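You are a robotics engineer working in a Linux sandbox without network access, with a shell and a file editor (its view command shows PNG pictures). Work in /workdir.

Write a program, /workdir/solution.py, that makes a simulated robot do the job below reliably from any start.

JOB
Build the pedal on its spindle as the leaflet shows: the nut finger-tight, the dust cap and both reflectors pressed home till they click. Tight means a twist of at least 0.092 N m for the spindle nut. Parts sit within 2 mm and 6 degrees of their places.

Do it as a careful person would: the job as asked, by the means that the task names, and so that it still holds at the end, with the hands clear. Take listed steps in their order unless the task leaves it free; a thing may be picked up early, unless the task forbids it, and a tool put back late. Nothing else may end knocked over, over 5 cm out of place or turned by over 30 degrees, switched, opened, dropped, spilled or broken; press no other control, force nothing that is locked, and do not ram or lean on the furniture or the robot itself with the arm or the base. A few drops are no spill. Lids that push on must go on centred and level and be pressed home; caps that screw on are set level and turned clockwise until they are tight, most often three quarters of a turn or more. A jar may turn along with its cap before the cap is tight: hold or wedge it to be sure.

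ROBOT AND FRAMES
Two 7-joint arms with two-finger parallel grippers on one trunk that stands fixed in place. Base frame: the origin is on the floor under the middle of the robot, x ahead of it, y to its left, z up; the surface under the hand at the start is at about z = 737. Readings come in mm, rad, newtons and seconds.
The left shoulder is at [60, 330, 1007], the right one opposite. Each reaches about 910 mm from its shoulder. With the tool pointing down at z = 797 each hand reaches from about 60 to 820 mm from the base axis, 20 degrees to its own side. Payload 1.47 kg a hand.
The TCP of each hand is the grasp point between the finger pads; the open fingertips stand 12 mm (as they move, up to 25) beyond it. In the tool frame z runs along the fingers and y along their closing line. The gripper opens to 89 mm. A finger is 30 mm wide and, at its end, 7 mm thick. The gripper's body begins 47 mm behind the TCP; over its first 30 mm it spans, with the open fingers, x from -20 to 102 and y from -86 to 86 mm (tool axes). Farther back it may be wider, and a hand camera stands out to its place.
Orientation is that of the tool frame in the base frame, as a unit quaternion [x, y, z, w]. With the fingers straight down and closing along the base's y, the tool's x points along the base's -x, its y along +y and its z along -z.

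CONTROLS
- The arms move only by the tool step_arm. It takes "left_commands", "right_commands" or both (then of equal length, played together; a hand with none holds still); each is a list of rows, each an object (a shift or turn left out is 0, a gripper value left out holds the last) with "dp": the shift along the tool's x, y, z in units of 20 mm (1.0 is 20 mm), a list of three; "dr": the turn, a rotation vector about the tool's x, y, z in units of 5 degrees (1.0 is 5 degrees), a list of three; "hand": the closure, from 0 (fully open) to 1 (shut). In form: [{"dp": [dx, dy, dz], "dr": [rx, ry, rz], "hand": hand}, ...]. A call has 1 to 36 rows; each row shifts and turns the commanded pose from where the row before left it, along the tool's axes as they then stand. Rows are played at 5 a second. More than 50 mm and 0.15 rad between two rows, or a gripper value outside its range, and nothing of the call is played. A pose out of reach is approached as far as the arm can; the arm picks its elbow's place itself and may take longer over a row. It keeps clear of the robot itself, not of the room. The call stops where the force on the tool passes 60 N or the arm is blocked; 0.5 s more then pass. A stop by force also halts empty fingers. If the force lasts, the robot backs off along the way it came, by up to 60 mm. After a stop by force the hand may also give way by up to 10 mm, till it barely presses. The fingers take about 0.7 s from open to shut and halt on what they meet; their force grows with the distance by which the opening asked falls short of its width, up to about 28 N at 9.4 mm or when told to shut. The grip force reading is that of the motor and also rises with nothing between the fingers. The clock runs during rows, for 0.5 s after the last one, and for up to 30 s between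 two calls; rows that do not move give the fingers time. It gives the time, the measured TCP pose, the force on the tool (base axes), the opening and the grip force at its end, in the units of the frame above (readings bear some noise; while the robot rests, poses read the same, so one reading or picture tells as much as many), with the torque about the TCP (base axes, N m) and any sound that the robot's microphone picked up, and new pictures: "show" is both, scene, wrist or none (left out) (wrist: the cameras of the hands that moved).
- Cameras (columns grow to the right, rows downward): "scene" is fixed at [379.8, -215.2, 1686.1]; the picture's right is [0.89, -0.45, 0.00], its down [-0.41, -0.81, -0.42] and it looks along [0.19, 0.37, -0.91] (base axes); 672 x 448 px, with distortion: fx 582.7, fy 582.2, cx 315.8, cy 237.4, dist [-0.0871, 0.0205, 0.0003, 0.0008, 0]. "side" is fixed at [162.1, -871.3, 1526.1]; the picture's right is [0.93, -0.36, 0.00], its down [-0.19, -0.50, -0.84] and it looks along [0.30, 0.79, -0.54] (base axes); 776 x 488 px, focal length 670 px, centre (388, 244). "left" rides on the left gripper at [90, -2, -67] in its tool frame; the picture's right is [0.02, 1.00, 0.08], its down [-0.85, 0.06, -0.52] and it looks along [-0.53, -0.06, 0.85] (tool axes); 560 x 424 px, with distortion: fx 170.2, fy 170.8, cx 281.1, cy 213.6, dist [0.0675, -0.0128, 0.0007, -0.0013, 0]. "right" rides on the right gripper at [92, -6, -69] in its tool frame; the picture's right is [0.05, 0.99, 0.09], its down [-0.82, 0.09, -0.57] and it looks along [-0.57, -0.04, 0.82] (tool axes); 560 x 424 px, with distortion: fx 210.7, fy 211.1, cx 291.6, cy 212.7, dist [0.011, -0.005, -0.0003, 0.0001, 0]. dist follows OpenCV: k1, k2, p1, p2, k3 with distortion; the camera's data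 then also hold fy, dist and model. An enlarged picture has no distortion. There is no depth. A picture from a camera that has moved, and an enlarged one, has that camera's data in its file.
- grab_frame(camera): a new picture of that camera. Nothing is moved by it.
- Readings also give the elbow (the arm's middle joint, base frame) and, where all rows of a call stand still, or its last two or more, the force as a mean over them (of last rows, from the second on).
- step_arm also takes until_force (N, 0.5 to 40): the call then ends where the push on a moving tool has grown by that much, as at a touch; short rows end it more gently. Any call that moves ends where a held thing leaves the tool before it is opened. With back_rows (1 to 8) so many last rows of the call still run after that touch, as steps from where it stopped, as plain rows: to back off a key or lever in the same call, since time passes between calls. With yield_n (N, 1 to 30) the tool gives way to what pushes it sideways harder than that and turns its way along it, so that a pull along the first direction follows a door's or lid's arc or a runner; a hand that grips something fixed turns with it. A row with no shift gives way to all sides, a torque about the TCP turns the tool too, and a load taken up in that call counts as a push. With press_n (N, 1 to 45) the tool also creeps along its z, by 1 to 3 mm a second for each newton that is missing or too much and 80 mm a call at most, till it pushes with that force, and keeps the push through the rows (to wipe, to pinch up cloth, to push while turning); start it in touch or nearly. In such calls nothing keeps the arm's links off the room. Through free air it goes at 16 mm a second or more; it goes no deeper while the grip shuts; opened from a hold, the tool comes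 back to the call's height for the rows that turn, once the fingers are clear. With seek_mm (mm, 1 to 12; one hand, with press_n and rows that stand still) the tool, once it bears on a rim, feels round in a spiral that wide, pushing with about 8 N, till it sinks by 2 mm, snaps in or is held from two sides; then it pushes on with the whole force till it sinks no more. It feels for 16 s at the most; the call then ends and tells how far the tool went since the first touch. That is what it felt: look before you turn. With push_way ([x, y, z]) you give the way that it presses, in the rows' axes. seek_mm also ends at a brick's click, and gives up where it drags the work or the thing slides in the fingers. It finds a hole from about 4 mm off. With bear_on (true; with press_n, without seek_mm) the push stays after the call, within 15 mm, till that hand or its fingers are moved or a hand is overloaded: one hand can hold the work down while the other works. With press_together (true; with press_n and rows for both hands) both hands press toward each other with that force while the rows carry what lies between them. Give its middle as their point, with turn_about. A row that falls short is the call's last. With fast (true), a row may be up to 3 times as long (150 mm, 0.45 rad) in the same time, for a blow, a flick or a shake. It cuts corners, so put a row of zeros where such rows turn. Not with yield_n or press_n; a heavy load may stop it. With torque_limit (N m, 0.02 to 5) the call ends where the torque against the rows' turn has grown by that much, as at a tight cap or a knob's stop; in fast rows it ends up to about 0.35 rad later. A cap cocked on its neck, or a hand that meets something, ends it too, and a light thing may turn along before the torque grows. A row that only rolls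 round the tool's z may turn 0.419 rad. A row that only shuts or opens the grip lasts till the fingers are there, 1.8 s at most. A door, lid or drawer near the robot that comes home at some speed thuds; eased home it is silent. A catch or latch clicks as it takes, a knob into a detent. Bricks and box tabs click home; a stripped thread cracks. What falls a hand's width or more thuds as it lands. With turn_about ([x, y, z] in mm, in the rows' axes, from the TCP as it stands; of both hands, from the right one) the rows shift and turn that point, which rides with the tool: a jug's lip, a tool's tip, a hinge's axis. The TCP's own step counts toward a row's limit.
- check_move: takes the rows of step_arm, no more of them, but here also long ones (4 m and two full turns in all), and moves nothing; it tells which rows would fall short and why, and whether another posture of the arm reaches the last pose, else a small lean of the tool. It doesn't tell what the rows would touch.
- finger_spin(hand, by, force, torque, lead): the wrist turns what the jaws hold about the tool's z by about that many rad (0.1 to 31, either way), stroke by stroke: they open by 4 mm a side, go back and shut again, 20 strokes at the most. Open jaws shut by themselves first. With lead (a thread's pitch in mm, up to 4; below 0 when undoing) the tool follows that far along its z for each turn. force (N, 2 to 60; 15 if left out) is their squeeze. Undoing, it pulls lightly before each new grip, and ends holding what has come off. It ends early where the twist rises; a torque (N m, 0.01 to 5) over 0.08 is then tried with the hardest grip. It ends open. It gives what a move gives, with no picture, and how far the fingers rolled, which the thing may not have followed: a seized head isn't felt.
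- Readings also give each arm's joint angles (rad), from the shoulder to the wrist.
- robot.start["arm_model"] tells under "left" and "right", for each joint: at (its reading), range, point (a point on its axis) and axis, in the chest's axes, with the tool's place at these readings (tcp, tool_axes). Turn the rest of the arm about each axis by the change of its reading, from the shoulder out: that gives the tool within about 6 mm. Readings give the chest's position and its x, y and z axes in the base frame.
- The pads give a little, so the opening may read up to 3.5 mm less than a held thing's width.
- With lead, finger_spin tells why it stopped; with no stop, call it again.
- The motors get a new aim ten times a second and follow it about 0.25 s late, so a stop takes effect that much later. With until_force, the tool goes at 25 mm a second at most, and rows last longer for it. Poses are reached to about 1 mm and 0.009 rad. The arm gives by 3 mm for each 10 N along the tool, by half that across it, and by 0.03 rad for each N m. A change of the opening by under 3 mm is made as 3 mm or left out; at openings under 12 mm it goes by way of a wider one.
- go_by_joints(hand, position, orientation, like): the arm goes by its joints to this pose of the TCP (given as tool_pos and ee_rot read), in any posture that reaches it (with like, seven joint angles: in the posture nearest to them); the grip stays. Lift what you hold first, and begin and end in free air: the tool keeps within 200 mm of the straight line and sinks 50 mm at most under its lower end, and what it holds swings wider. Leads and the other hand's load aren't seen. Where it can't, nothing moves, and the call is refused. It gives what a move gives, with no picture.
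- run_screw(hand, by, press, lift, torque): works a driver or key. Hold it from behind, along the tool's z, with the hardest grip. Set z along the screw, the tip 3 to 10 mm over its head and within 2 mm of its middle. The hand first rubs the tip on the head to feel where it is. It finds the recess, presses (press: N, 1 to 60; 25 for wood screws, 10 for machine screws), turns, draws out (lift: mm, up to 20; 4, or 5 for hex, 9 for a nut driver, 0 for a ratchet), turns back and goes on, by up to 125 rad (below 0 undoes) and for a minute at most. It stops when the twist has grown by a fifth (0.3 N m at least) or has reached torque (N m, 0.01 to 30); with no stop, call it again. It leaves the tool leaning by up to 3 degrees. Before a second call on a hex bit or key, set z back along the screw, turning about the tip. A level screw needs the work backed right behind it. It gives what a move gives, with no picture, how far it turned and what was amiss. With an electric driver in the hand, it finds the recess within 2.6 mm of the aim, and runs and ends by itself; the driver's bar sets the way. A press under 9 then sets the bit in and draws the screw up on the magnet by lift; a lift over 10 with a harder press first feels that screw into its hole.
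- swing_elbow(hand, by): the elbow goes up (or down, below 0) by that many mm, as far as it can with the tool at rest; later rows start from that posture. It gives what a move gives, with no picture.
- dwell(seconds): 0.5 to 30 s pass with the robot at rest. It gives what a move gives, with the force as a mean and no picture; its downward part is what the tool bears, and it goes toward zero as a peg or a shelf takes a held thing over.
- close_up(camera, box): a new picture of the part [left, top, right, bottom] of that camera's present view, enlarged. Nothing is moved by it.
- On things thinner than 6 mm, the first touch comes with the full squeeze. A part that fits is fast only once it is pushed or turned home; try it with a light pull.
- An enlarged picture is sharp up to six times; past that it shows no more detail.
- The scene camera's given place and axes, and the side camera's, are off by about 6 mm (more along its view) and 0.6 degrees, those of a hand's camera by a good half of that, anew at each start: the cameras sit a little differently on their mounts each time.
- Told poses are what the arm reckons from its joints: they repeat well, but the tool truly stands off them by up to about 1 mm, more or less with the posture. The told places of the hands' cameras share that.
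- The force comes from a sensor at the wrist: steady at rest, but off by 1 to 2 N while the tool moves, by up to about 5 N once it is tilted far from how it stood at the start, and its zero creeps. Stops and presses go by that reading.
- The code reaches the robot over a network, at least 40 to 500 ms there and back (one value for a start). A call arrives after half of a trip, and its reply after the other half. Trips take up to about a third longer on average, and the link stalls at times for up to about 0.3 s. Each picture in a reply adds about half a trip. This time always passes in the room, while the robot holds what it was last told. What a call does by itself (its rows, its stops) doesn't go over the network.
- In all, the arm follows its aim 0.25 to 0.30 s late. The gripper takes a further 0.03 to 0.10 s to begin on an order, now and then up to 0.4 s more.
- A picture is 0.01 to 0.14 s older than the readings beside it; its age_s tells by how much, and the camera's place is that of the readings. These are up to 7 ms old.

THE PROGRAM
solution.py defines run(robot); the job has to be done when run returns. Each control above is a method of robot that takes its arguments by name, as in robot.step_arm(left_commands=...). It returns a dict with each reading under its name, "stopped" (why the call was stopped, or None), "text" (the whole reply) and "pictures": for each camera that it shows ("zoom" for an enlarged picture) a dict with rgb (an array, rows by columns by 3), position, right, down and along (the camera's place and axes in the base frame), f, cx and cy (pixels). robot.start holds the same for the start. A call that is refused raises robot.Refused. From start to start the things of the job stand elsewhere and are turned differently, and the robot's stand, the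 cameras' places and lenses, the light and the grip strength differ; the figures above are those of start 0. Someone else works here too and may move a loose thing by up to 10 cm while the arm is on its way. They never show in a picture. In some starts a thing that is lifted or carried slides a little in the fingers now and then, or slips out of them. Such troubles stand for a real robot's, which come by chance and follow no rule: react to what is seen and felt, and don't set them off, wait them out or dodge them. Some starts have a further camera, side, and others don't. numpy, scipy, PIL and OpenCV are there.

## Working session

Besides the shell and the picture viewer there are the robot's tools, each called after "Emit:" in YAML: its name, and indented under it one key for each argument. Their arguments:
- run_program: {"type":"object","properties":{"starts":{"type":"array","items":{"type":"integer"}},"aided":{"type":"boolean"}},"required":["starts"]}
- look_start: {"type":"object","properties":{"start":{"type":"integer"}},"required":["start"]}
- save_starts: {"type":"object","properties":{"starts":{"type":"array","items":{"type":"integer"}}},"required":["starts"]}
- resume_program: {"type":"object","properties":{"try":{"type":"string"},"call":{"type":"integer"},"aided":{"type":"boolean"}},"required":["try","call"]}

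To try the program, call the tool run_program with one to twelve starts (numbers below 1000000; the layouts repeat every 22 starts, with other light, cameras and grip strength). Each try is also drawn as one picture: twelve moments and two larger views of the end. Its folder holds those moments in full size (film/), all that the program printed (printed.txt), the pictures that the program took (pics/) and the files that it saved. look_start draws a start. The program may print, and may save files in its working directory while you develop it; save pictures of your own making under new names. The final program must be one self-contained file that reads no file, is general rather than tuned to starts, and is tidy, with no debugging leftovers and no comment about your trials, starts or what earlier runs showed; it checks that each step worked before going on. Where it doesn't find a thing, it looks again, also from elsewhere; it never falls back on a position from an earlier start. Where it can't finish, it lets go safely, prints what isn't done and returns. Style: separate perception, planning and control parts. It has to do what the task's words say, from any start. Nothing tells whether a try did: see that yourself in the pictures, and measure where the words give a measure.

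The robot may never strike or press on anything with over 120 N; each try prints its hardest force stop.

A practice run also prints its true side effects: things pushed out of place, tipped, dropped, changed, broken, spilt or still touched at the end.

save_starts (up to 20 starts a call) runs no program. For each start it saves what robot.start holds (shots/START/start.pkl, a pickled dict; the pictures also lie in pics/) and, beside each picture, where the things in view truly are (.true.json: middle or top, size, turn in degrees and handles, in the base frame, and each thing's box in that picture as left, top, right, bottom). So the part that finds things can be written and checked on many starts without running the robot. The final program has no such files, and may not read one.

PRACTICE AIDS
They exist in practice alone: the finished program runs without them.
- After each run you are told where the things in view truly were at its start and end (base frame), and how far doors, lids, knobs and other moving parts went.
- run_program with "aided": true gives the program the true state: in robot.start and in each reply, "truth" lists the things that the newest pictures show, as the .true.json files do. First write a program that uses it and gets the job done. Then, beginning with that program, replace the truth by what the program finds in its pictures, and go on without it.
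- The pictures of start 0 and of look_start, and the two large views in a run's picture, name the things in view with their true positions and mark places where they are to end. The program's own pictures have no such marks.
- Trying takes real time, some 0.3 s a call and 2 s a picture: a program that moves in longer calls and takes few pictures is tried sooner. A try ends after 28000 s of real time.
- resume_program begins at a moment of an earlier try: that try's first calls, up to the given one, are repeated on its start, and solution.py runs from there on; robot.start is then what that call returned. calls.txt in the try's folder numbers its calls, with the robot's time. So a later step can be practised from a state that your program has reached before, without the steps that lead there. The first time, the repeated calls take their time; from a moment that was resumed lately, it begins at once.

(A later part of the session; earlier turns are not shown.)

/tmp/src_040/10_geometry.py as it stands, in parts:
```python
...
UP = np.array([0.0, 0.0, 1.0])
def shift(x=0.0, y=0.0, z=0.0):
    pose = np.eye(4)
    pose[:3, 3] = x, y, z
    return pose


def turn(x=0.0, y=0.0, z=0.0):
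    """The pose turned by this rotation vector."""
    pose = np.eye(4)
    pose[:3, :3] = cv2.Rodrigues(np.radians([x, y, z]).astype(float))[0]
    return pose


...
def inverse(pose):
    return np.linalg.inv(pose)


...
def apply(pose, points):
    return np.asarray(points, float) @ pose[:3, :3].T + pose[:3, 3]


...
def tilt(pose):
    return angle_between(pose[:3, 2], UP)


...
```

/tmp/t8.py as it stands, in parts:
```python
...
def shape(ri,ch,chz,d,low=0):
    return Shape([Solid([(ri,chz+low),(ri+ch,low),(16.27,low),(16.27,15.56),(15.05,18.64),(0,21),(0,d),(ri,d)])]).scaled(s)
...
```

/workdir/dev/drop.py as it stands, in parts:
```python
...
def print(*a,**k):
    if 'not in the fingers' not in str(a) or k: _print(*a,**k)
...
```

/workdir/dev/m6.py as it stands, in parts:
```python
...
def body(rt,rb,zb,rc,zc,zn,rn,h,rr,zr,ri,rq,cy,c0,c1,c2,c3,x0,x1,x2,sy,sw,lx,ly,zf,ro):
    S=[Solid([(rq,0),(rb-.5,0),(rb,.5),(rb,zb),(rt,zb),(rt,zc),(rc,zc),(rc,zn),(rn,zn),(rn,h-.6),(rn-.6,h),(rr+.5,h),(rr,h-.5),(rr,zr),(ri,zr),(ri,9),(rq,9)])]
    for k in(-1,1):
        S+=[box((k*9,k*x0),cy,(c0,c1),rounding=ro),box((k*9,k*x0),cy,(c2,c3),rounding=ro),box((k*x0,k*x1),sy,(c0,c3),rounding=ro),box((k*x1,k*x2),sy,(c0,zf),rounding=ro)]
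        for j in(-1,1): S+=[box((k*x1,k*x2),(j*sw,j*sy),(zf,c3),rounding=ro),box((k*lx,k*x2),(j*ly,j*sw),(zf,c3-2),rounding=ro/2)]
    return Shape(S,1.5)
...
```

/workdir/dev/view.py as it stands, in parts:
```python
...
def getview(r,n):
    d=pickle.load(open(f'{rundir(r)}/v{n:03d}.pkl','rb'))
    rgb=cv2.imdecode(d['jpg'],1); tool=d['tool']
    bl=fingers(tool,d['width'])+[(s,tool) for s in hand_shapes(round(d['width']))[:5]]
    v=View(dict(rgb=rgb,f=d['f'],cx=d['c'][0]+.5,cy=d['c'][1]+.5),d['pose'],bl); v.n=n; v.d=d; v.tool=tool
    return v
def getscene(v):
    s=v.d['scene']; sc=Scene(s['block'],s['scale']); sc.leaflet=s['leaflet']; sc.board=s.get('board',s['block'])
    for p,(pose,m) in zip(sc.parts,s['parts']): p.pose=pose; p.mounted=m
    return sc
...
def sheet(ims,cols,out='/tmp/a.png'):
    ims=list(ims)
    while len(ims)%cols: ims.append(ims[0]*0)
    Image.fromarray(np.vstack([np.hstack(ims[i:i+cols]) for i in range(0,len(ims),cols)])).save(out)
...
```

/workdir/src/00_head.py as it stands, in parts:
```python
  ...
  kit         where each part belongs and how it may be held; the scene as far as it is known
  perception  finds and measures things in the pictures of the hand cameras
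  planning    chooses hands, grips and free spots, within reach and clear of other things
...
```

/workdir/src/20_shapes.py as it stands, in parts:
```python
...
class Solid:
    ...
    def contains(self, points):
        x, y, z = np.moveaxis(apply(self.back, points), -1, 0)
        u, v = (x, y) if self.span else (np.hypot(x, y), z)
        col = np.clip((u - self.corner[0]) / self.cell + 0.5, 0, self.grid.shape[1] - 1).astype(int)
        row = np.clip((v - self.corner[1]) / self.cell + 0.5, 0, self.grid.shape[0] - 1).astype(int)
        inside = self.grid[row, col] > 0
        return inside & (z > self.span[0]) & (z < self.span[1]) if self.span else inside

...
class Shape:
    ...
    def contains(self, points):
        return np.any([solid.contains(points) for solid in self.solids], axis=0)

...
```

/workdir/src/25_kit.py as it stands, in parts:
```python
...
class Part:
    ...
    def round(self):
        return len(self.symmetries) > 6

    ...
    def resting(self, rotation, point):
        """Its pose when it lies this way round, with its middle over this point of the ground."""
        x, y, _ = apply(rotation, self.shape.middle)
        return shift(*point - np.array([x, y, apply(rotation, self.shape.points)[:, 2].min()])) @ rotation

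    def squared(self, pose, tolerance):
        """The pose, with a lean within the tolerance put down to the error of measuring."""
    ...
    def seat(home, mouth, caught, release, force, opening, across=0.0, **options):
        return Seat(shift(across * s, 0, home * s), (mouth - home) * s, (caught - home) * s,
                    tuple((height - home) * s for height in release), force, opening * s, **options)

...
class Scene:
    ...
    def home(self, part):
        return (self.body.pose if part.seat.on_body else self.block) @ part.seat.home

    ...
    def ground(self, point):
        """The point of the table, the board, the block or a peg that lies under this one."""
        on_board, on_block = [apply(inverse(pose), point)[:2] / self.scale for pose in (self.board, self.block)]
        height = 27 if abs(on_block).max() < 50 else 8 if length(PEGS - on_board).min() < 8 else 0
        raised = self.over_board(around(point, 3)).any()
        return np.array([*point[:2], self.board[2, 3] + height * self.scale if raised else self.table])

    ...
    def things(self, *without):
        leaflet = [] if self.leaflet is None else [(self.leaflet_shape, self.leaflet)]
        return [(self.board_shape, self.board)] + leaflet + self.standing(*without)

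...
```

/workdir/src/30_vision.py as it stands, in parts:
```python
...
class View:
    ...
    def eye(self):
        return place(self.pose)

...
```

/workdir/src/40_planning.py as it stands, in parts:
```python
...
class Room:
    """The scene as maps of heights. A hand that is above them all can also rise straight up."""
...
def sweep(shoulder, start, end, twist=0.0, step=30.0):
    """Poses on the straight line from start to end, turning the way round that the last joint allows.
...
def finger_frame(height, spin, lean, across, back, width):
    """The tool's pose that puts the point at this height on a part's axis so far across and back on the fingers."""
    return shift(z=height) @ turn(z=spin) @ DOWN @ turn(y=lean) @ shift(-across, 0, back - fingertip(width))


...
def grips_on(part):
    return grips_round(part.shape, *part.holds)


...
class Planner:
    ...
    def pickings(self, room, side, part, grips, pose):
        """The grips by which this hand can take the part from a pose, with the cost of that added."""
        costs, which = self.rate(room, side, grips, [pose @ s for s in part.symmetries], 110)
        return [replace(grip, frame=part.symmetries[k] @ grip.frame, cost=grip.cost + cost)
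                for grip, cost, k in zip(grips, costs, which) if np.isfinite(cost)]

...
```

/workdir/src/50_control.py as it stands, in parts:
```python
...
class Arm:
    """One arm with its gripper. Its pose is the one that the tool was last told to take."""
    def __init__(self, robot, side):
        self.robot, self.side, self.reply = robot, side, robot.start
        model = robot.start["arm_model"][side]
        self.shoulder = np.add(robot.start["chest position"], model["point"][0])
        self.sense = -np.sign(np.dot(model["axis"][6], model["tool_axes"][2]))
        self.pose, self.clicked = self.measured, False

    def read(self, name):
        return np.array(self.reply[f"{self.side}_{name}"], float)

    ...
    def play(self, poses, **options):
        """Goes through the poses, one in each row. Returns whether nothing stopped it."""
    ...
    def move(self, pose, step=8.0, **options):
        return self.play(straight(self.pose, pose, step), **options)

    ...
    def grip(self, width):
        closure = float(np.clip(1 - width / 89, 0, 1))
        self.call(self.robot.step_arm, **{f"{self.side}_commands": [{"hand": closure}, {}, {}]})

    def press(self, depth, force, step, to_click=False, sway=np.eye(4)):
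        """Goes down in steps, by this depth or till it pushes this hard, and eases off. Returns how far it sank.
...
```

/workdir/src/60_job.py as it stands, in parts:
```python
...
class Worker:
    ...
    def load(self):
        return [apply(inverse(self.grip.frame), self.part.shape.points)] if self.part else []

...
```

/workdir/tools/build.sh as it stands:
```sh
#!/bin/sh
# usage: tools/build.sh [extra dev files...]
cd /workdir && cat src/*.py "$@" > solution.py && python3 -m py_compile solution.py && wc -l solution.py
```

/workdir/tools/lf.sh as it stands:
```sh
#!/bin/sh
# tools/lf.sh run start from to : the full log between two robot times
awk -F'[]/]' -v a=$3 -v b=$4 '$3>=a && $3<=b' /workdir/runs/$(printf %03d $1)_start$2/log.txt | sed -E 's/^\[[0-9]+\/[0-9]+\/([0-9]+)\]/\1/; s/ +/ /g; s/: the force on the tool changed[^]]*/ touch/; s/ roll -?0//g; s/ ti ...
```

View /workdir/runs/047_start195/film.png

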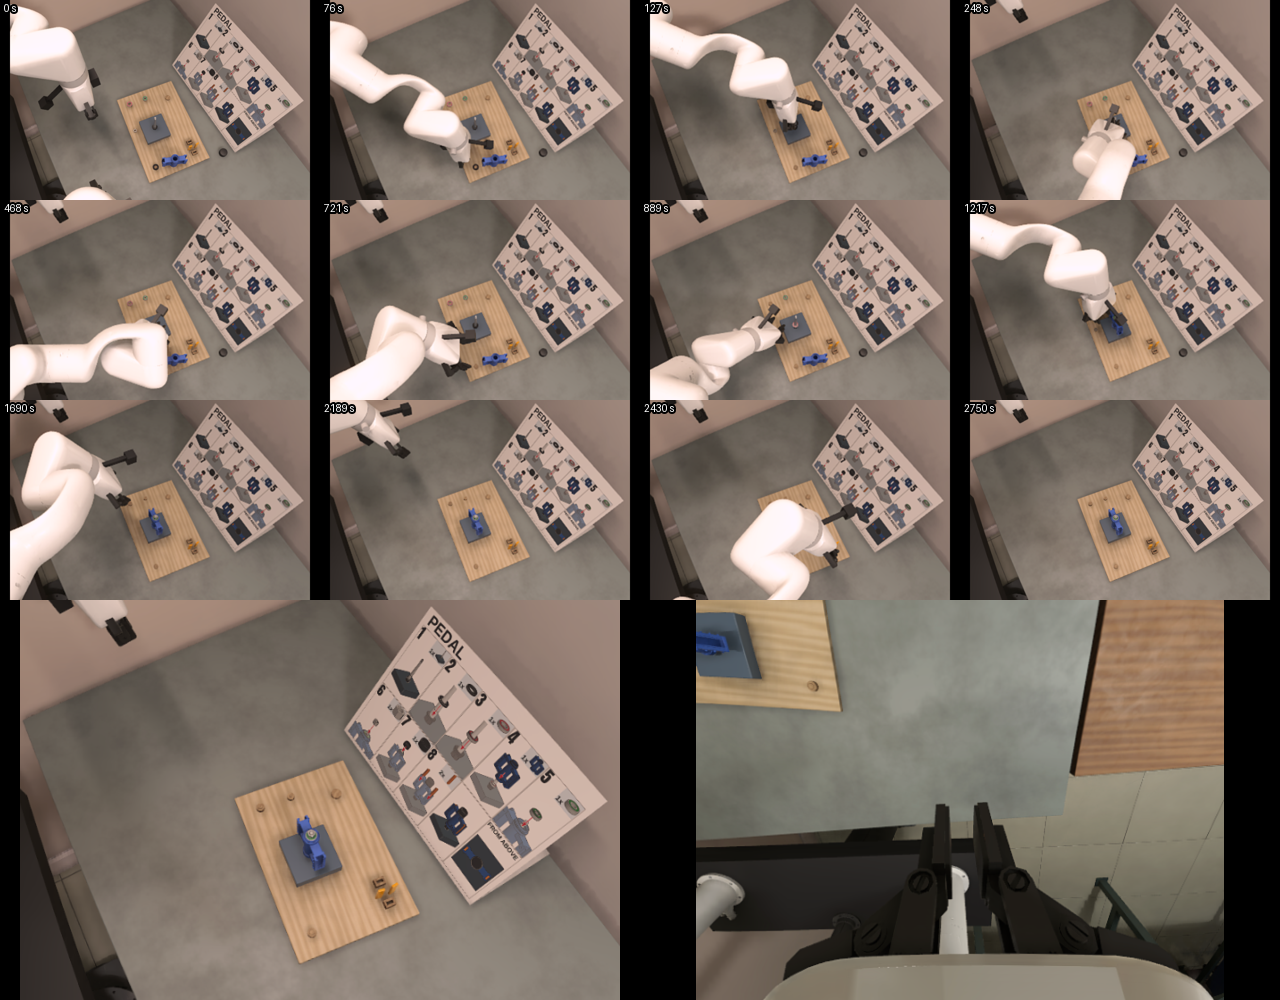

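```bash
cd /workdir && tools/lf.sh 47 195 1575 1850 | grep -v track | sed -E 's/ v[0-9]+:[-0-9.]+//2g' | cut -c1-150 | awk '!/recognise/ || $8>0.4 || $9>0.4 || $10>0.4' | head -50; ls runs/047_start195/pics | wc -l;  ls runs/047_start195/film
```

```text
1575 reply right ['heard: thud', 'stopped in row 7 (right hand): the held thing left the tool; the commanded pose is now the measured one'] [ 772. -23
1575 SETBACK the dust cap is not in the fingers
1588 recognise dust cap [ 578.4 -102.53 752.52] -> 0.42 [ 573.67 -111.12 771.11] yaw 145.3 tilt 90.0 v101:0.58 
1588 recognise dust cap [742.8 192.27 752.52] -> 0.34 [726.36 193.25 763.7 ] yaw -1.6 tilt 90.0 v102:0.33 
1588 recognise dust cap [619.2 205.07 752.52] -> 0.34 [615.01 204.11 763.7 ] yaw -6.6 tilt 90.0 v103:0.33 
1588 recognise dust cap [730.8 193.07 752.52] -> 0.35 [726.65 193.32 763.7 ] yaw -4.5 tilt 90.0 v104:0.33 
1609 recognise dust cap [602.4 154.67 752.52] -> 0.3 [611.07 153.07 771.11] yaw 82.6 tilt 90.0 v110:0.21 
1609 recognise dust cap [ 576.8 -111.33 752.52] -> 0.19 [ 566.68 -106.85 771.11] yaw 96.0 tilt 90.0 v111:0.17 
1609 recognise dust cap [603.2 166.67 752.52] -> 0.19 [600.46 166.83 771.11] yaw 25.0 tilt 90.0 v112:0.21 
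1609 recognise dust cap [ 610. -157.73 752.52] -> 0.29 [ 604.2 -158.73 763.7 ] yaw -5.9 tilt 90.0 v113:0.13 
1623 recognise dust cap [ 575.2 -104.93 752.52] -> 0.17 [ 563.25 -107.32 771.11] yaw 94.5 tilt 90.0 v119:0.18 
1623 recognise dust cap [600. 157.07 752.52] -> 0.16 [592.69 163.77 771.11] yaw 58.6 tilt 90.0 v120:0.15 
1623 recognise dust cap [662.8 151.47 752.52] -> 0.13 [661.21 160.33 771.11] yaw 28.4 tilt 90.0 v121:0.14 
1623 recognise dust cap [554.4 134.67 752.52] -> 0.44 [556.58 143.08 763.7 ] yaw 85.2 tilt 90.0 v122:0.31 
1647 recognise dust cap [679.6 199.47 752.52] -> 0.44 [695.33 191.57 752.58] yaw 174.2 tilt 90.0 v128:0.26 
1647 recognise dust cap [691.6 197.87 752.52] -> 0.44 [685.85 192.56 752.58] yaw 174.4 tilt 90.0 v129:0.26 
1647 recognise dust cap [667.6 200.27 752.52] -> 0.43 [643.38 196.52 752.58] yaw 174.8 tilt 90.0 v130:0.27 
1647 recognise dust cap [ 580. -104.13 752.52] -> 0.21 [572.73 -99.45 771.11] yaw 63.1 tilt 90.0 v131:0.19 
1670 recognise dust cap [604.8 154.67 752.52] -> 0.22 [615.48 154.86 771.11] yaw 98.9 tilt 90.0 v137:0.20 
1670 recognise dust cap [ 579.2 -108.13 752.52] -> 0.17 [ 579.77 -119.22 771.11] yaw 23.0 tilt 90.0 v138:0.16 
1670 recognise dust cap [ 674.8 -166.53 752.52] -> 0.27 [ 656.14 -158.8 752.58] yaw -5.5 tilt 90.0 v139:0.23 
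1670 recognise dust cap [895.6 298.67 752.52] -> 0.35 [895.24 284.91 752.58] yaw 32.5 tilt 90.0 v140:0.22 
1683 recognise dust cap [ 577.6 -103.33 752.52] -> 0.19 [ 566.94 -102.2 771.11] yaw 67.0 tilt 90.0 v146:0.19 
1683 recognise dust cap [662.8 76.27 752.52] -> 0.51 [653.35 66.3 788.7 ] yaw 170.1 tilt 90.0 v147:0.29 
1683 recognise dust cap [674.8 74.67 752.52] -> 0.51 [652.94 66.23 788.7 ] yaw 169.9 tilt 90.0 v148:0.31 
1683 recognise dust cap [555.2 115.47 752.52] -> 0.45 [559.45 128.97 752.58] yaw 84.4 tilt 90.0 v149:0.16 
1696 recognise dust cap [ 576. -105.73 752.52] -> 0.2 [ 573.2 -108.59 775.35] yaw 5.0 tilt 180.0 v155:0.21 
1696 recognise dust cap [ 575.2 -117.73 752.52] -> 0.21 [ 573.47 -107.12 775.35] yaw -4.7 tilt 180.0 v156:0.22 
1696 recognise dust cap [ 564.8 -110.53 752.52] -> 0.24 [ 573.35 -107.84 775.35] yaw 0.6 tilt 180.0 v157:0.21 
1696 recognise dust cap [603.2 154.67 752.52] -> 0.15 [591.65 151.07 771.11] yaw 109.1 tilt 90.0 v158:0.17 
1696 transfer dust cap left cost 20.0 w 30 pick [654. 74. 803.] face 80 lean 30 end [484. 177. 766.] face 75 lean 30 h None foot [-0.42 0. 15.81]
1729 loose dust cap False [651.25 56.72 788.7 ] [652.94 66.23 788.7 ] yaw 169.9 tilt 90.0 table 737.5 v159:0.56 =0.10 t92.1 =0.18 t88.7 
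1729 SETBACK it could not be taken from where it was last seen
1742 recognise dust cap [ 578.4 -102.25 752.52] -> 0.05 [568.07 -81.19 763.7 ] yaw 86.0 tilt 90.0 v166:0.05 
1742 recognise dust cap [742. 192.55 752.52] -> 0.45 [726.9 191.82 763.7 ] yaw -5.6 tilt 90.0 v167:0.35 
1742 recognise dust cap [619.2 205.35 752.52] -> 0.35 [603.02 205.44 763.7 ] yaw -7.1 tilt 90.0 v168:0.33 
1742 recognise dust cap [754. 191.75 752.52] -> 0.4 [759.01 189.21 763.7 ] yaw -4.2 tilt 90.0 v169:0.32 
1763 recognise dust cap [602.4 154.15 752.52] -> 0.19 [598.37 159.24 771.11] yaw 29.0 tilt 90.0 v175:0.19 
1763 recognise dust cap [ 576.8 -111.85 752.52] -> 0.21 [ 568.34 -105.47 771.11] yaw 87.4 tilt 90.0 v176:0.20 
1763 recognise dust cap [603.2 166.15 752.52] -> 0.22 [603.47 167.24 771.11] yaw 10.9 tilt 90.0 v177:0.22 
1763 recognise dust cap [ 622. -158.25 752.52] -> 0.38 [ 624.92 -159.58 763.7 ] yaw 174.2 tilt 90.0 v178:0.20 
1777 recognise dust cap [ 575.2 -104.65 752.52] -> 0.18 [ 562.07 -109.29 771.11] yaw 89.5 tilt 90.0 v184:0.19 
1777 recognise dust cap [600.8 156.55 752.52] -> 0.19 [594.99 163.06 771.11] yaw 55.9 tilt 90.0 v185:0.16 
1777 recognise dust cap [554.4 132.55 752.52] -> 0.44 [557.63 151.49 763.7 ] yaw 85.5 tilt 90.0 v186:0.28 
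1777 recognise dust cap [533.6 -71.85 752.52] -> 0.45 [536.51 -63.45 763.7 ] yaw 83.8 tilt 90.0 v187:0.34 
1803 recognise dust cap [681.2 198.95 752.52] -> 0.44 [687.96 192.37 752.58] yaw 174.5 tilt 90.0 v193:0.27 
1803 recognise dust cap [693.2 197.35 752.52] -> 0.43 [703.99 190.71 752.58] yaw 173.7 tilt 90.0 v194:0.28 
1803 recognise dust cap [ 580. -103.85 752.52] -> 0.2 [573.04 -99.98 771.11] yaw 65.6 tilt 90.0 v195:0.20 
1803 recognise dust cap [669.2 200.55 752.52] -> 0.44 [647.13 196.24 752.58] yaw 174.6 tilt 90.0 v196:0.26 
1831 recognise dust cap [604.8 154.95 752.52] -> 0.21 [615.28 155.68 771.11] yaw 100.5 tilt 90.0 v202:0.20 
1224
00_0s.png
01_76s.png
02_127s.png
03_248s.png
04_468s.png
05_721s.png
06_889s.png
07_1217s.png
08_1690s.png
09_2189s.png
10_2430s.png
11_2750s.png
```

```bash
cd /workdir && python3 dev/view.py 4 400 47/195:-106,-108,-124,-126,-151,-153,-135,-136,-142,-144,-145,-115
```

```text
(no output)
```

View /tmp/a.png

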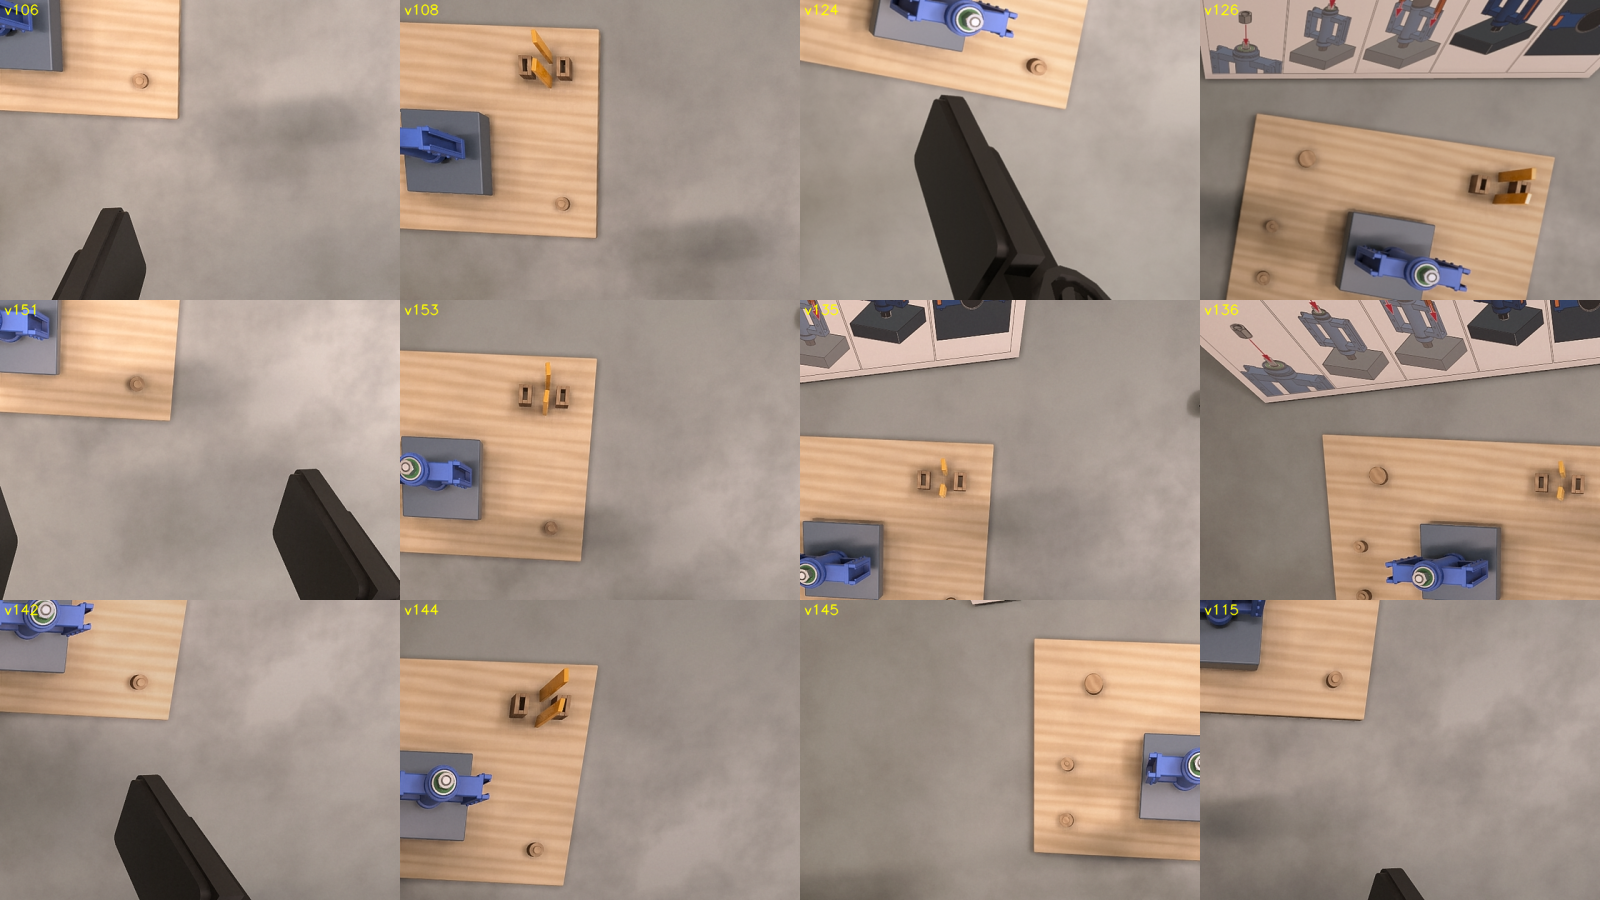

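```bash
cd /workdir && cat > /tmp/ortho.py <<'EOF'
import pickle,numpy as np,cv2,sys
from PIL import Image
ims=[]
for s,cam in [(195,'right'),(195,'left'),(186,'right'),(186,'side'),(193,'right'),(190,'right')]:
    p=pickle.load(open(f'/workdir/shots/{s}/start.pkl','rb'))['pictures'][cam]
    ys,xs=np.meshgrid(np.arange(900,-1000,-3.6),np.arange(1300,0,-3.6))
    Q=np.dstack([xs,ys,np.full(xs.shape,738)])-p['position']
    z=np.maximum(Q@p['along'],1); u=Q@p['right']/z; v=Q@p['down']/z; r=np.minimum(u*u+v*v,3); k=p.get('dist',[0,0]); g=1+k[0]*r+k[1]*r*r
    im=cv2.remap(p['rgb'],np.float32(u*g*p['f']+p['cx']),np.float32(v*g*p['f']+p['cy']),cv2.INTER_LINEAR)
    for x in range(200,1300,200): cv2.line(im,(0,int((1300-x)/3.6)),(999,int((1300-x)/3.6)),(0,255,0)); cv2.putText(im,str(x),(2,int((1300-x)/3.6)),0,.4,(255,255,0))
    for y in range(-800,900,200): cv2.line(im,(int((900-y)/3.6),0),(int((900-y)/3.6),999),(0,255,0)); cv2.putText(im,str(y),(int((900-y)/3.6),10),0,.4,(255,255,0))
    ims.append(im)
Image.fromarray(np.vstack([np.hstack(ims[:3]),np.hstack(ims[3:])])).save('/tmp/a.png')
EOF
python3 /tmp/ortho.py; cat dev/drop.py; cat src/20_shapes.py | sed -n 150,256p
```

```text
# ---- dev: drops parts on purpose, to practise the recovery ----
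_RNG=[None]; _DROPS={}
def _init(r,s,robot):
    _RNG[0]=np.random.default_rng(int(abs(sum(robot.start['left_tool_pos']))*10)+SEED)
    _DROPS.update(DROPS)
    for k in RINGS: _DROPS[k]=int(_RNG[0].random()<0.3)
_wrap(Worker,'__init__',_init)
_insert=Builder.insert
def _drop(s,part,plan):
    if not _DROPS.get(part.name): return _insert(s,part,plan)
    _DROPS[part.name]-=1; arm=s.arm; s.dropped=True
    goal=placed(arm.pose,place(s.above_seat(plan,40)))
    poses=s.way_through(route(Room(s.scene,part),arm.shoulder,arm.pose,goal,arm.width,s.load,arm.twist))
    far=[i for i,p in enumerate(poses) if length((apply(p@inverse(s.grip.frame),part.shape.middle)-place(s.scene.block))[:2])>70 and i>=2] or [2]
    k=_RNG[0].choice(far)
    if arm.play(poses[:k+1]): arm.grip(arm.width+25)
    arm.grip(0); _p('DROP',part.name,_tool(arm.pose))
    s.check_hold(); raise Setback('still held')
Builder.insert=_drop
_fit=Builder.fit
def _fit2(s,part):
    while 1:
        s.dropped=False
        try: return _fit(s,part)
        except Setback:
            if not s.dropped:
                if part.seat.on_body: print('GAVE UP',part.name); s.withdraw(); return
                raise
Builder.fit=_fit2
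_print=print
def print(*a,**k):
    if 'not in the fingers' not in str(a) or k: _print(*a,**k)
SEED=0; RINGS=('seal','red bearing','green bearing','body')
DROPS={'nut':1,'dust cap':3,'first reflector':2,'second reflector':1}


def disc(radius, low, high, **options):
    return Solid([(0, low), (radius, low), (radius, high), (0, high)], **options)


def ring_shape(outer, inner, height, bands=()):
    """A ring with broken edges; the bands are the radii where the colour of its faces changes."""
    face = [inner + 0.52, *bands, outer - 0.43]
    return Shape([Solid([(inner, 0.52), *[(r, 0) for r in face], (outer, 0.43), (outer, height - 0.43),
                         *[(r, height) for r in face[::-1]], (inner, height - 0.52)])])


def nut_shape():
    flats = [Solid([(5.2, -3), (6.53, -3.77), (6.53, 3.77), (5.2, 3)], (0.3, 8.75), turn(z=30 + 60 * i))
             for i in range(6)]
    return Shape([Solid([(4.09, 0.5), (4.59, 0), (6.55, 0), (6.55, 9.05), (4.59, 9.05), (4.09, 8.55)])] + flats, 1.0)


def cap_shape():
    return Shape([Solid([(14.2, 0), (16.27, 0), (16.27, 15.56), (15.05, 18.64), (0, 21), (0, 15.5), (14, 15.5)])])


def body_shape():
    """The pedal body stands along z; its wings reach out along x, each ending in a slot."""
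    solids = [Solid([(13.2, 0), (15.97, 0), (15.97, 9.04), (13.58, 9.04), (13.58, 70.15), (15.95, 70.15),
                     (15.95, 77), (13.7, 77), (13.7, 81.7), (13.1, 82.3), (11.83, 82.3), (11.33, 81.8),
                     (11.33, 75.05), (7.95, 75.05), (7.95, 9), (12.3, 9), (12.3, 1)])]
    for k in (-1, 1):
        solids += [box((9 * k, 34.2 * k), 8.9, (12.2, 21), rounding=0.9),
                   box((9 * k, 34.2 * k), 8.9, (61.15, 70.07), rounding=0.9),
                   box((34.2 * k, 39.15 * k), 11, (12.2, 70.07), rounding=0.7),
                   box((39.15 * k, 46.3 * k), 11, (12.2, 17.9), rounding=0.7)]
        for j in (-1, 1):
            solids += [box((39.15 * k, 46.3 * k), (6.92 * j, 11 * j), (17.9, 70.07), rounding=0.7),
                       box((44.76 * k, 46.3 * k), (5.14 * j, 6.92 * j), (17.9, 68), rounding=0.3)]
    return Shape(solids)


@functools.cache
def block_shape():
    return Shape([box(50, 50, (0, 27), rounding=1.9), Solid(hexagon(15), (27, 36.8)),
                  Solid([(0, 36.8), (11, 36.8), (11, 39.5), (5.98, 39.5), (5.98, 55.1), (3.95, 102), *THREAD])])


def thread_shape():
    return Shape([Solid([(0, THREAD[0][1]), *THREAD])], 0.5)


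def fitting_shapes():
    """The pegs, the stand and the holders on the board, whose origin is where the block is set out."""
    pegs = [[disc(9, 0, 8, at=shift(*peg)), disc(3, 8, 14, at=shift(*peg))] for peg in PEGS]
    holders = [[box(12, 8, (0, 14), at=shift(105, y))] for y in (-105, -150)]
    return [Shape(solids) for solids in pegs + [[disc(11.5, 0, 6, at=shift(105, 115))]] + holders]


def board_shape():
    return Shape([box((-100, 160), 190, (-12, 0))])


def leaflet_shape():
    """The largest sheet: it faces along -x and leans back from its foot on the y axis."""
    return Shape([box((-6, -5), 220, (0, 335), at=turn(y=35))])


def fingertip(width):
    """How far the fingers reach beyond the TCP at this opening."""
    return np.interp(width, [0, 5, 13, 24, 32, 45, 60, 75, 89], [24.2, 24.5, 24.9, 24.9, 24.5, 23.3, 20.9, 17.1, 12.05])


@functools.cache
def finger_shape():
    """One finger, from the end of its pad's face: the pad looks along y, the tip along z."""
    flat = turn(x=90)
    return Shape([Solid(rounded_rectangle(14.56, -47.2, -1.34, 2.5), (0, 2), flat),
                  Solid(rounded_rectangle(16, -48.6, 0, 4)[:12] + [(-16, -48.6), (16, -48.6)], (2, 7), flat),
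                  Solid(rounded_rectangle(8, -42, -7.3, 7)[:12] + [(-8, -42), (8, -42)], (7, 14), flat)])


def fingers(tool, width):
    """Both fingers as (shape, pose)."""
    return [(finger_shape(), tool @ turn(z=angle) @ shift(0, -width / 2, fingertip(width))) for angle in (0, 180)]


@functools.cache
def hand_shapes(width):
    """Boxes round the hand behind its fingers, in the tool frame. Its own camera sees the first five."""
    tip, half, boxes = fingertip(width), width / 2, []
    for k in (-1, 1):  # the fingers' links
        boxes += [box(14, (k * half, k * (half + 23)), (-60, tip - 40)),
                  box(12, (k * (half + 20), k * min(half + 56, 86)), (-100, tip - 58))]
    boxes += [box((-21, 32), 62, (-110, -46.5)),  # palm
              box((-62, 45), 50, (-110, -90)),
              box((72, 112), 22, (-105, -52)),  # camera
              box((32, 72), 14, (-110, -88))]  # its bracket
    return [Shape([solid], 22.0) for solid in boxes]


@functools.cache
def hand_points(width):
    """Points that stand for the fingers, and points for the rest of the hand, in the tool frame."""
    plate = rounded_rectangle(16, -48, 0, 4)[:12] + list(itertools.product((-6, 0, 6), (0,)))
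    plate += list(itertools.product(np.linspace(-16, 16, 6), np.linspace(-11, -46, 6)))
    back = [(0, -7.3)] + list(itertools.product((-7, 0, 7), np.linspace(-11, -39, 5)))
    finger = [(x, y, z) for x, z in plate for y in (0, -7)] + [(x, -14, z) for x, z in back]
    return (np.vstack([apply(pose, finger) for _, pose in fingers(np.eye(4), width)]),
            np.vstack([shape.solids[0].cloud(shape.spacing) for shape in hand_shapes(width)]))
```

View /tmp/a.png

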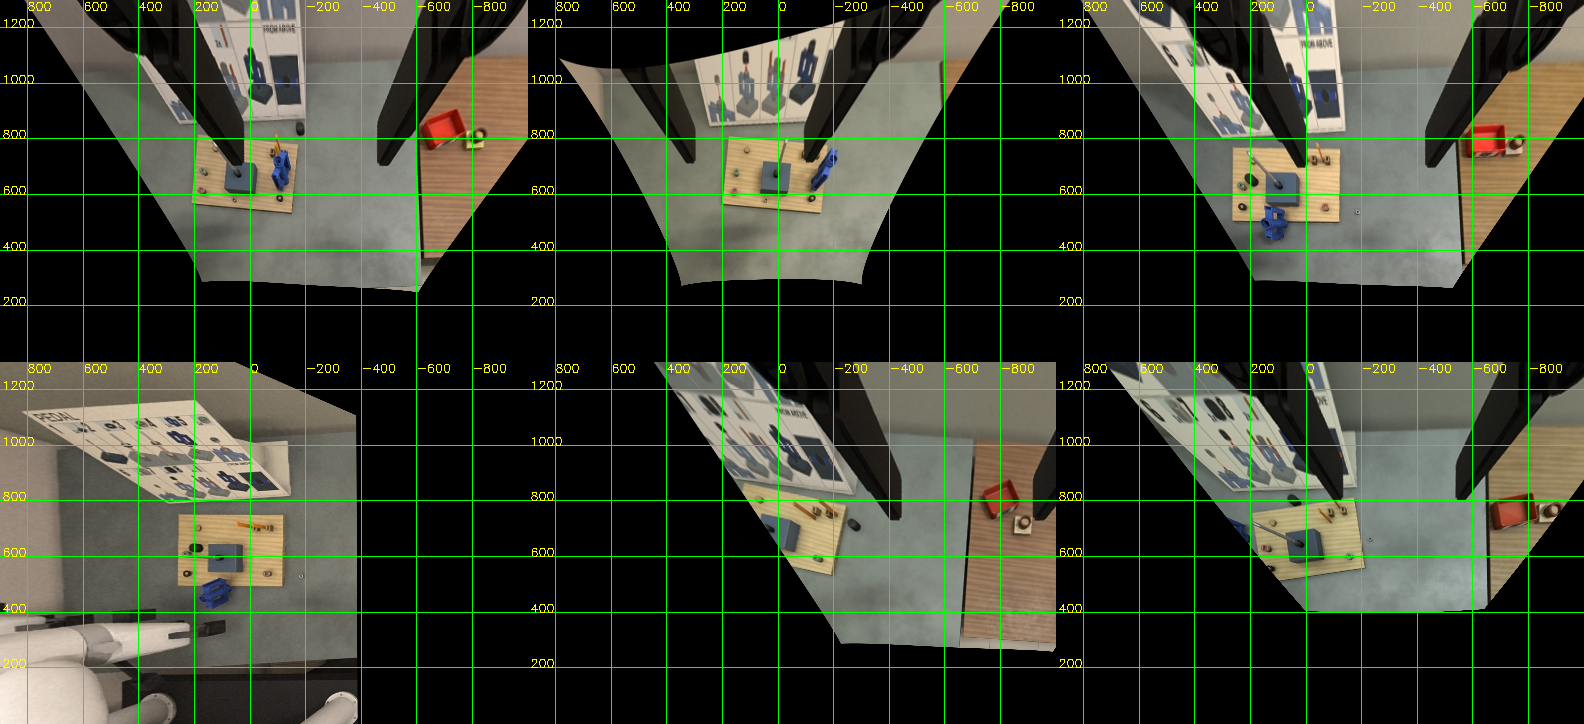

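```bash
cd /workdir && nproc && cat > dev/dead.py <<'EOF'
exec(open('/workdir/dev/view.py').read().split("if __name__")[0])
from multiprocessing import Pool
v=getview('47/190',80); SH={'left':np.array([60,330,1007.]),'right':np.array([60,-330,1007.])}
def setup(k):
    sc=getscene(v)
    for i,p in enumerate(sc.parts):
        if i<k: p.pose=sc.home(p) if i!=2 else sc.block@p.seat.home@turn(z=90); p.mounted=p.seated=True
        elif i>k and i<5: p.pose=None; p.mounted=False
    sc.parts[k].mounted=False
    return sc
def job(a):
    k,seed=a; rng=np.random.default_rng(seed); sc=setup(k); part=sc.parts[k]; pl=Planner(sc,SH)
    while 1:
        R=50 if seed%2 else 260
        pt=apply(sc.block,[*rng.uniform(-R,R,2),0]); rest=part.rests[rng.integers(len(part.rests))]
        if k==5: rest=[np.eye(4),turn(x=180),turn(x=90)][rng.integers(3)]
        if k==4 and rng.random()<.6: rest=np.eye(4)
        if k==6: rest=turn(x=90)@turn(z=90)
        g=sc.ground(pt); pose=part.resting(turn(z=rng.uniform(0,360))@rest,g); pts=apply(pose,part.shape.points)+.3*UP
        if apply(inverse(sc.leaflet),pts)[:,0].max()>-6: continue
        if not any(s.contains(apply(inverse(q),pts)).any() for s,q in sc.things(part.shape)): break
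    part.pose=part.squared(pose,5)
    def ok():
        room=Room(sc,part); return any(pl.pickings(room,s,part,grips_on(part),part.pose) for s in SH)
    res=0 if ok() else 2
    if res and k>2:
        b=sc.body.pose
        for ang in (30,-30,60,-60,90):
            sc.body.pose=b@turn(z=ang)
            if ok(): res=1; break
    return k,seed%2,apply(inverse(sc.block),pt)[:2],res,tilt(pose)
if __name__=='__main__':
    ks=[int(x) for x in sys.argv[1].split(',')]; N=int(sys.argv[2])
    for k in ks: grips_on(setup(k).parts[k])
    with Pool(os.cpu_count()) as p: R=p.map(job,[(k,s) for k in ks for s in range(N)],8)
    ims=[]
    for k in ks:
        im=np.full((540,540,3),255,np.uint8); sc=setup(k)
        for s,q in sc.things(sc.parts[k].shape):
            for x,y,z in apply(inverse(sc.block)@q,s.points): cv2.circle(im,(int(270-y),int(270-x)),0,(120,120,120))
        for kk,near,(x,y),res,t in R:
            if kk==k: cv2.circle(im,(int(270-y),int(270-x)),1+2*(res>0),[(0,170,0),(0,0,255),(255,0,0)][res],-1 if abs(t-90)>10 else 1)
        ims.append(im)
        print(sc.parts[k].name,[np.bincount([r[3] for r in R if r[0]==k and r[1]==n],minlength=3) for n in (1,0)])
    sheet(ims,3)
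EOF
sed -n 1,58p src/25_kit.py; grep -n "def scaled" -A12 src/20_shapes.py; time timeout 550 python3 dev/dead.py 4 8
```

```text
2


# ---------------------------------------------------------------------------------------------
# The kit and the scene
# ---------------------------------------------------------------------------------------------

def spins(step, span=360):
    return [turn(z=angle) for angle in np.arange(0, span, step)]


@dataclass(eq=False)
class Hold:
    """Where the pads may touch a part: on a line between two heights, closing across it at these headings."""
    heights: tuple
    width: float
    headings: tuple = (0,)
    gap: float = 4.0  # between each open finger and the part
    cost: float = 0.0
    flat: float = 0.0  # how far the part is flat to each side of the line
    frame: np.ndarray = None  # whose z axis is the line, if not the part's own


@dataclass(eq=False)
class Seat:
    """Where a part belongs. Heights are those of the part's foot above its home."""
    home: np.ndarray  # its pose in the frame of the block, or of the body
    mouth: float  # where it meets the spindle, the neck or the slot
    caught: float  # below this it stays on when let go
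    release: tuple  # where the fingers are to let go, the better first
    force: float  # the hardest push that it gets
    opening: float  # of the fingers that push it
    on_body: bool = False
    shallow: bool = False  # it catches by less than the cameras can tell
    threaded: bool = False
    clicks: bool = False


@dataclass(eq=False)
class Part:
    name: str
    paint: str
    shape: Shape
    symmetries: list  # the turns that leave it the same
    rests: list  # the ways in which it can lie, as turns
    holds: list
    seat: Seat
    sided: bool = False  # its top differs from its bottom
    pose: np.ndarray = None  # None while it is lost
    mounted: bool = False  # on its seat, though perhaps not home
    locked: bool = False  # has clicked, or is tight
    seated: bool = False  # has been seen at home
    resistance: float = np.inf  # the least push that has moved it on its seat

    @property
    def round(self):
        return len(self.symmetries) > 6

    @property
24:    def scaled(self, scale):
25-        return Solid(self.polygon * scale, self.span and tuple(np.multiply(self.span, scale)),
26-                     placed(self.at, place(self.at) * scale), self.rounding * scale)
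27-
28-    def contains(self, points):
29-        x, y, z = np.moveaxis(apply(self.back, points), -1, 0)
30-        u, v = (x, y) if self.span else (np.hypot(x, y), z)
31-        col = np.clip((u - self.corner[0]) / self.cell + 0.5, 0, self.grid.shape[1] - 1).astype(int)
32-        row = np.clip((v - self.corner[1]) / self.cell + 0.5, 0, self.grid.shape[0] - 1).astype(int)
33-        inside = self.grid[row, col] > 0
34-        return inside & (z > self.span[0]) & (z < self.span[1]) if self.span else inside
35-
36-    def cloud(self, spacing):
--
98:    def scaled(self, scale):
99-        return Shape([solid.scaled(scale) for solid in self.solids], self.spacing)
100-
101-    @functools.cached_property
102-    def cloud(self):
103-        """Points in and on the shape, for judging clearances."""
104-        return np.vstack([self.points] + [solid.cloud(self.spacing) for solid in self.solids])
105-
106-    def contains(self, points):
107-        return np.any([solid.contains(points) for solid in self.solids], axis=0)
108-
109-    def hides(self, points, eye):
110-        """Which points this shape hides from the eye; both are given in its own frame."""
nut [array([2, 2, 0]), array([4, 0, 0])]
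real	0m14.558s
user	0m13.951s
sys	0m0.222s
```

```bash
cd /workdir && time timeout 570 python3 dev/dead.py 0,3,4,5,6 300
```

```text
real	9m30.020s
user	0m4.929s
sys	0m0.110s
```

View /tmp/a.png

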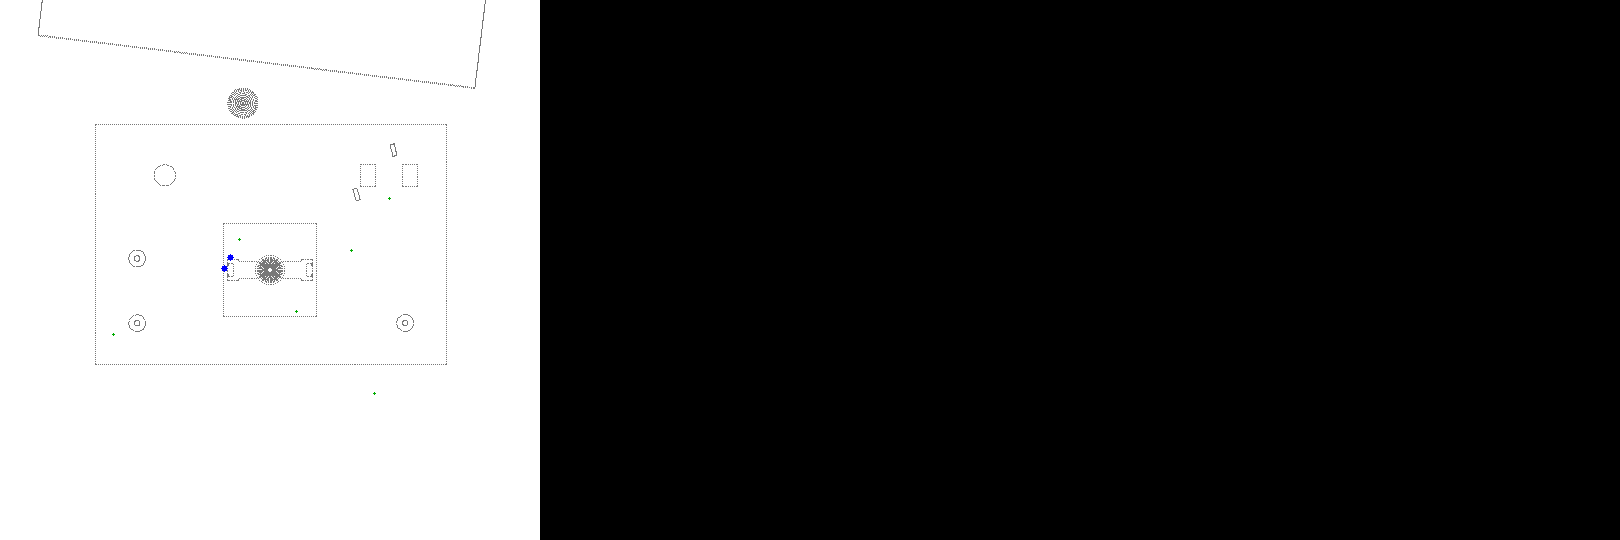

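```bash
cd /workdir && sed -i 's/^def setup(k):/@functools.cache\ndef setup(k):/; s/^    return k,seed%2/    if k>2: sc.body.pose=sc.block@sc.body.seat.home@turn(z=90)\n    return k,seed%2/' dev/dead.py && time timeout 570 python3 dev/dead.py 0,3,4,5,6 200
```

```text
seal [array([100,   0,   0]), array([97,  0,  3])]
green bearing [array([52, 17, 31]), array([96,  0,  4])]
nut [array([47, 20, 33]), array([89,  0, 11])]
dust cap [array([76, 19,  5]), array([97,  1,  2])]
first reflector [array([76, 18,  6]), array([95,  1,  4])]
real	3m3.704s
user	5m46.469s
sys	0m6.380s
```

View /tmp/a.png

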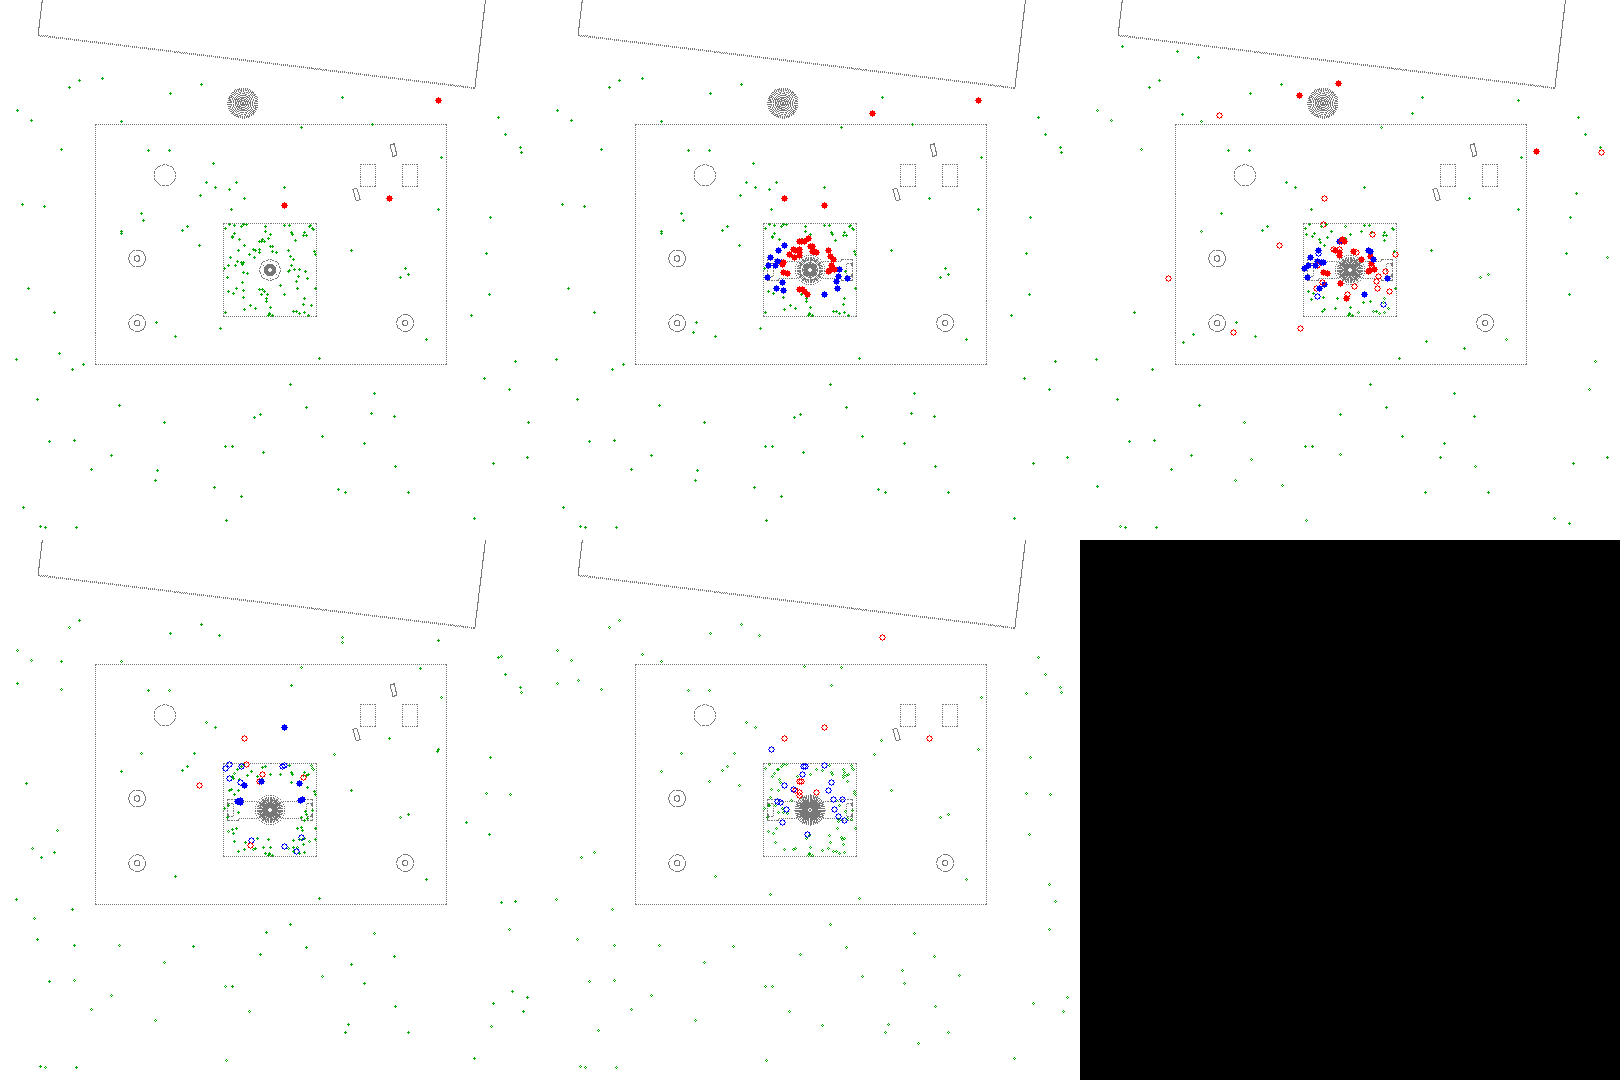

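```bash
cd /workdir && cat > dev/_probe.py <<'EOF'

def run(robot):
    arm = Arm(robot, "right")
    def truth(name):
        r = robot.grab_frame(camera="scene"); r2 = robot.grab_frame(camera="right")
        return next((np.array(t['centre']),t['tilt']) for t in r.get('truth',[])+r2.get('truth',[]) if name in t['name'])
    def go(p): arm.play(sweep(arm.shoulder, arm.pose, p, arm.twist)[1:]+[p]*3)
    arm.grip(0)
    for name,h,lean,across,way,force in [('nut',4.2,0,0,(-25,0),4),('nut',4.2,10,-8,(-25,0),4),('nut',4.2,10,-8,(0,-25),4),('nut',4.2,0,0,(-25,0),9),('nut',4.2,20,-8,(-25,0),4)]:
        c,_ = truth(name)
        tool = shift(*c+h*UP) @ finger_frame(0,180,lean,-across,0,0)
        go(shift(z=70)@tool); go(shift(z=10)@tool)
        zero=arm.force
        sunk=arm.press(16,2,1.8)
        arm.move(shift(z=-force)@arm.pose); f0=arm.force-zero; fs=[]
        for k in range(5):
            arm.move(shift(*np.array(way)/5)@arm.pose,2); fs.append((arm.force-zero).round(1).tolist())
        arm.move(shift(z=60)@arm.pose)
        print(name,lean,way,round(sunk,1),f0,fs,truth(name)[0]-c,truth(name)[1])
EOF
tools/build.sh dev/_probe.py
```

```text
2237 solution.py
```

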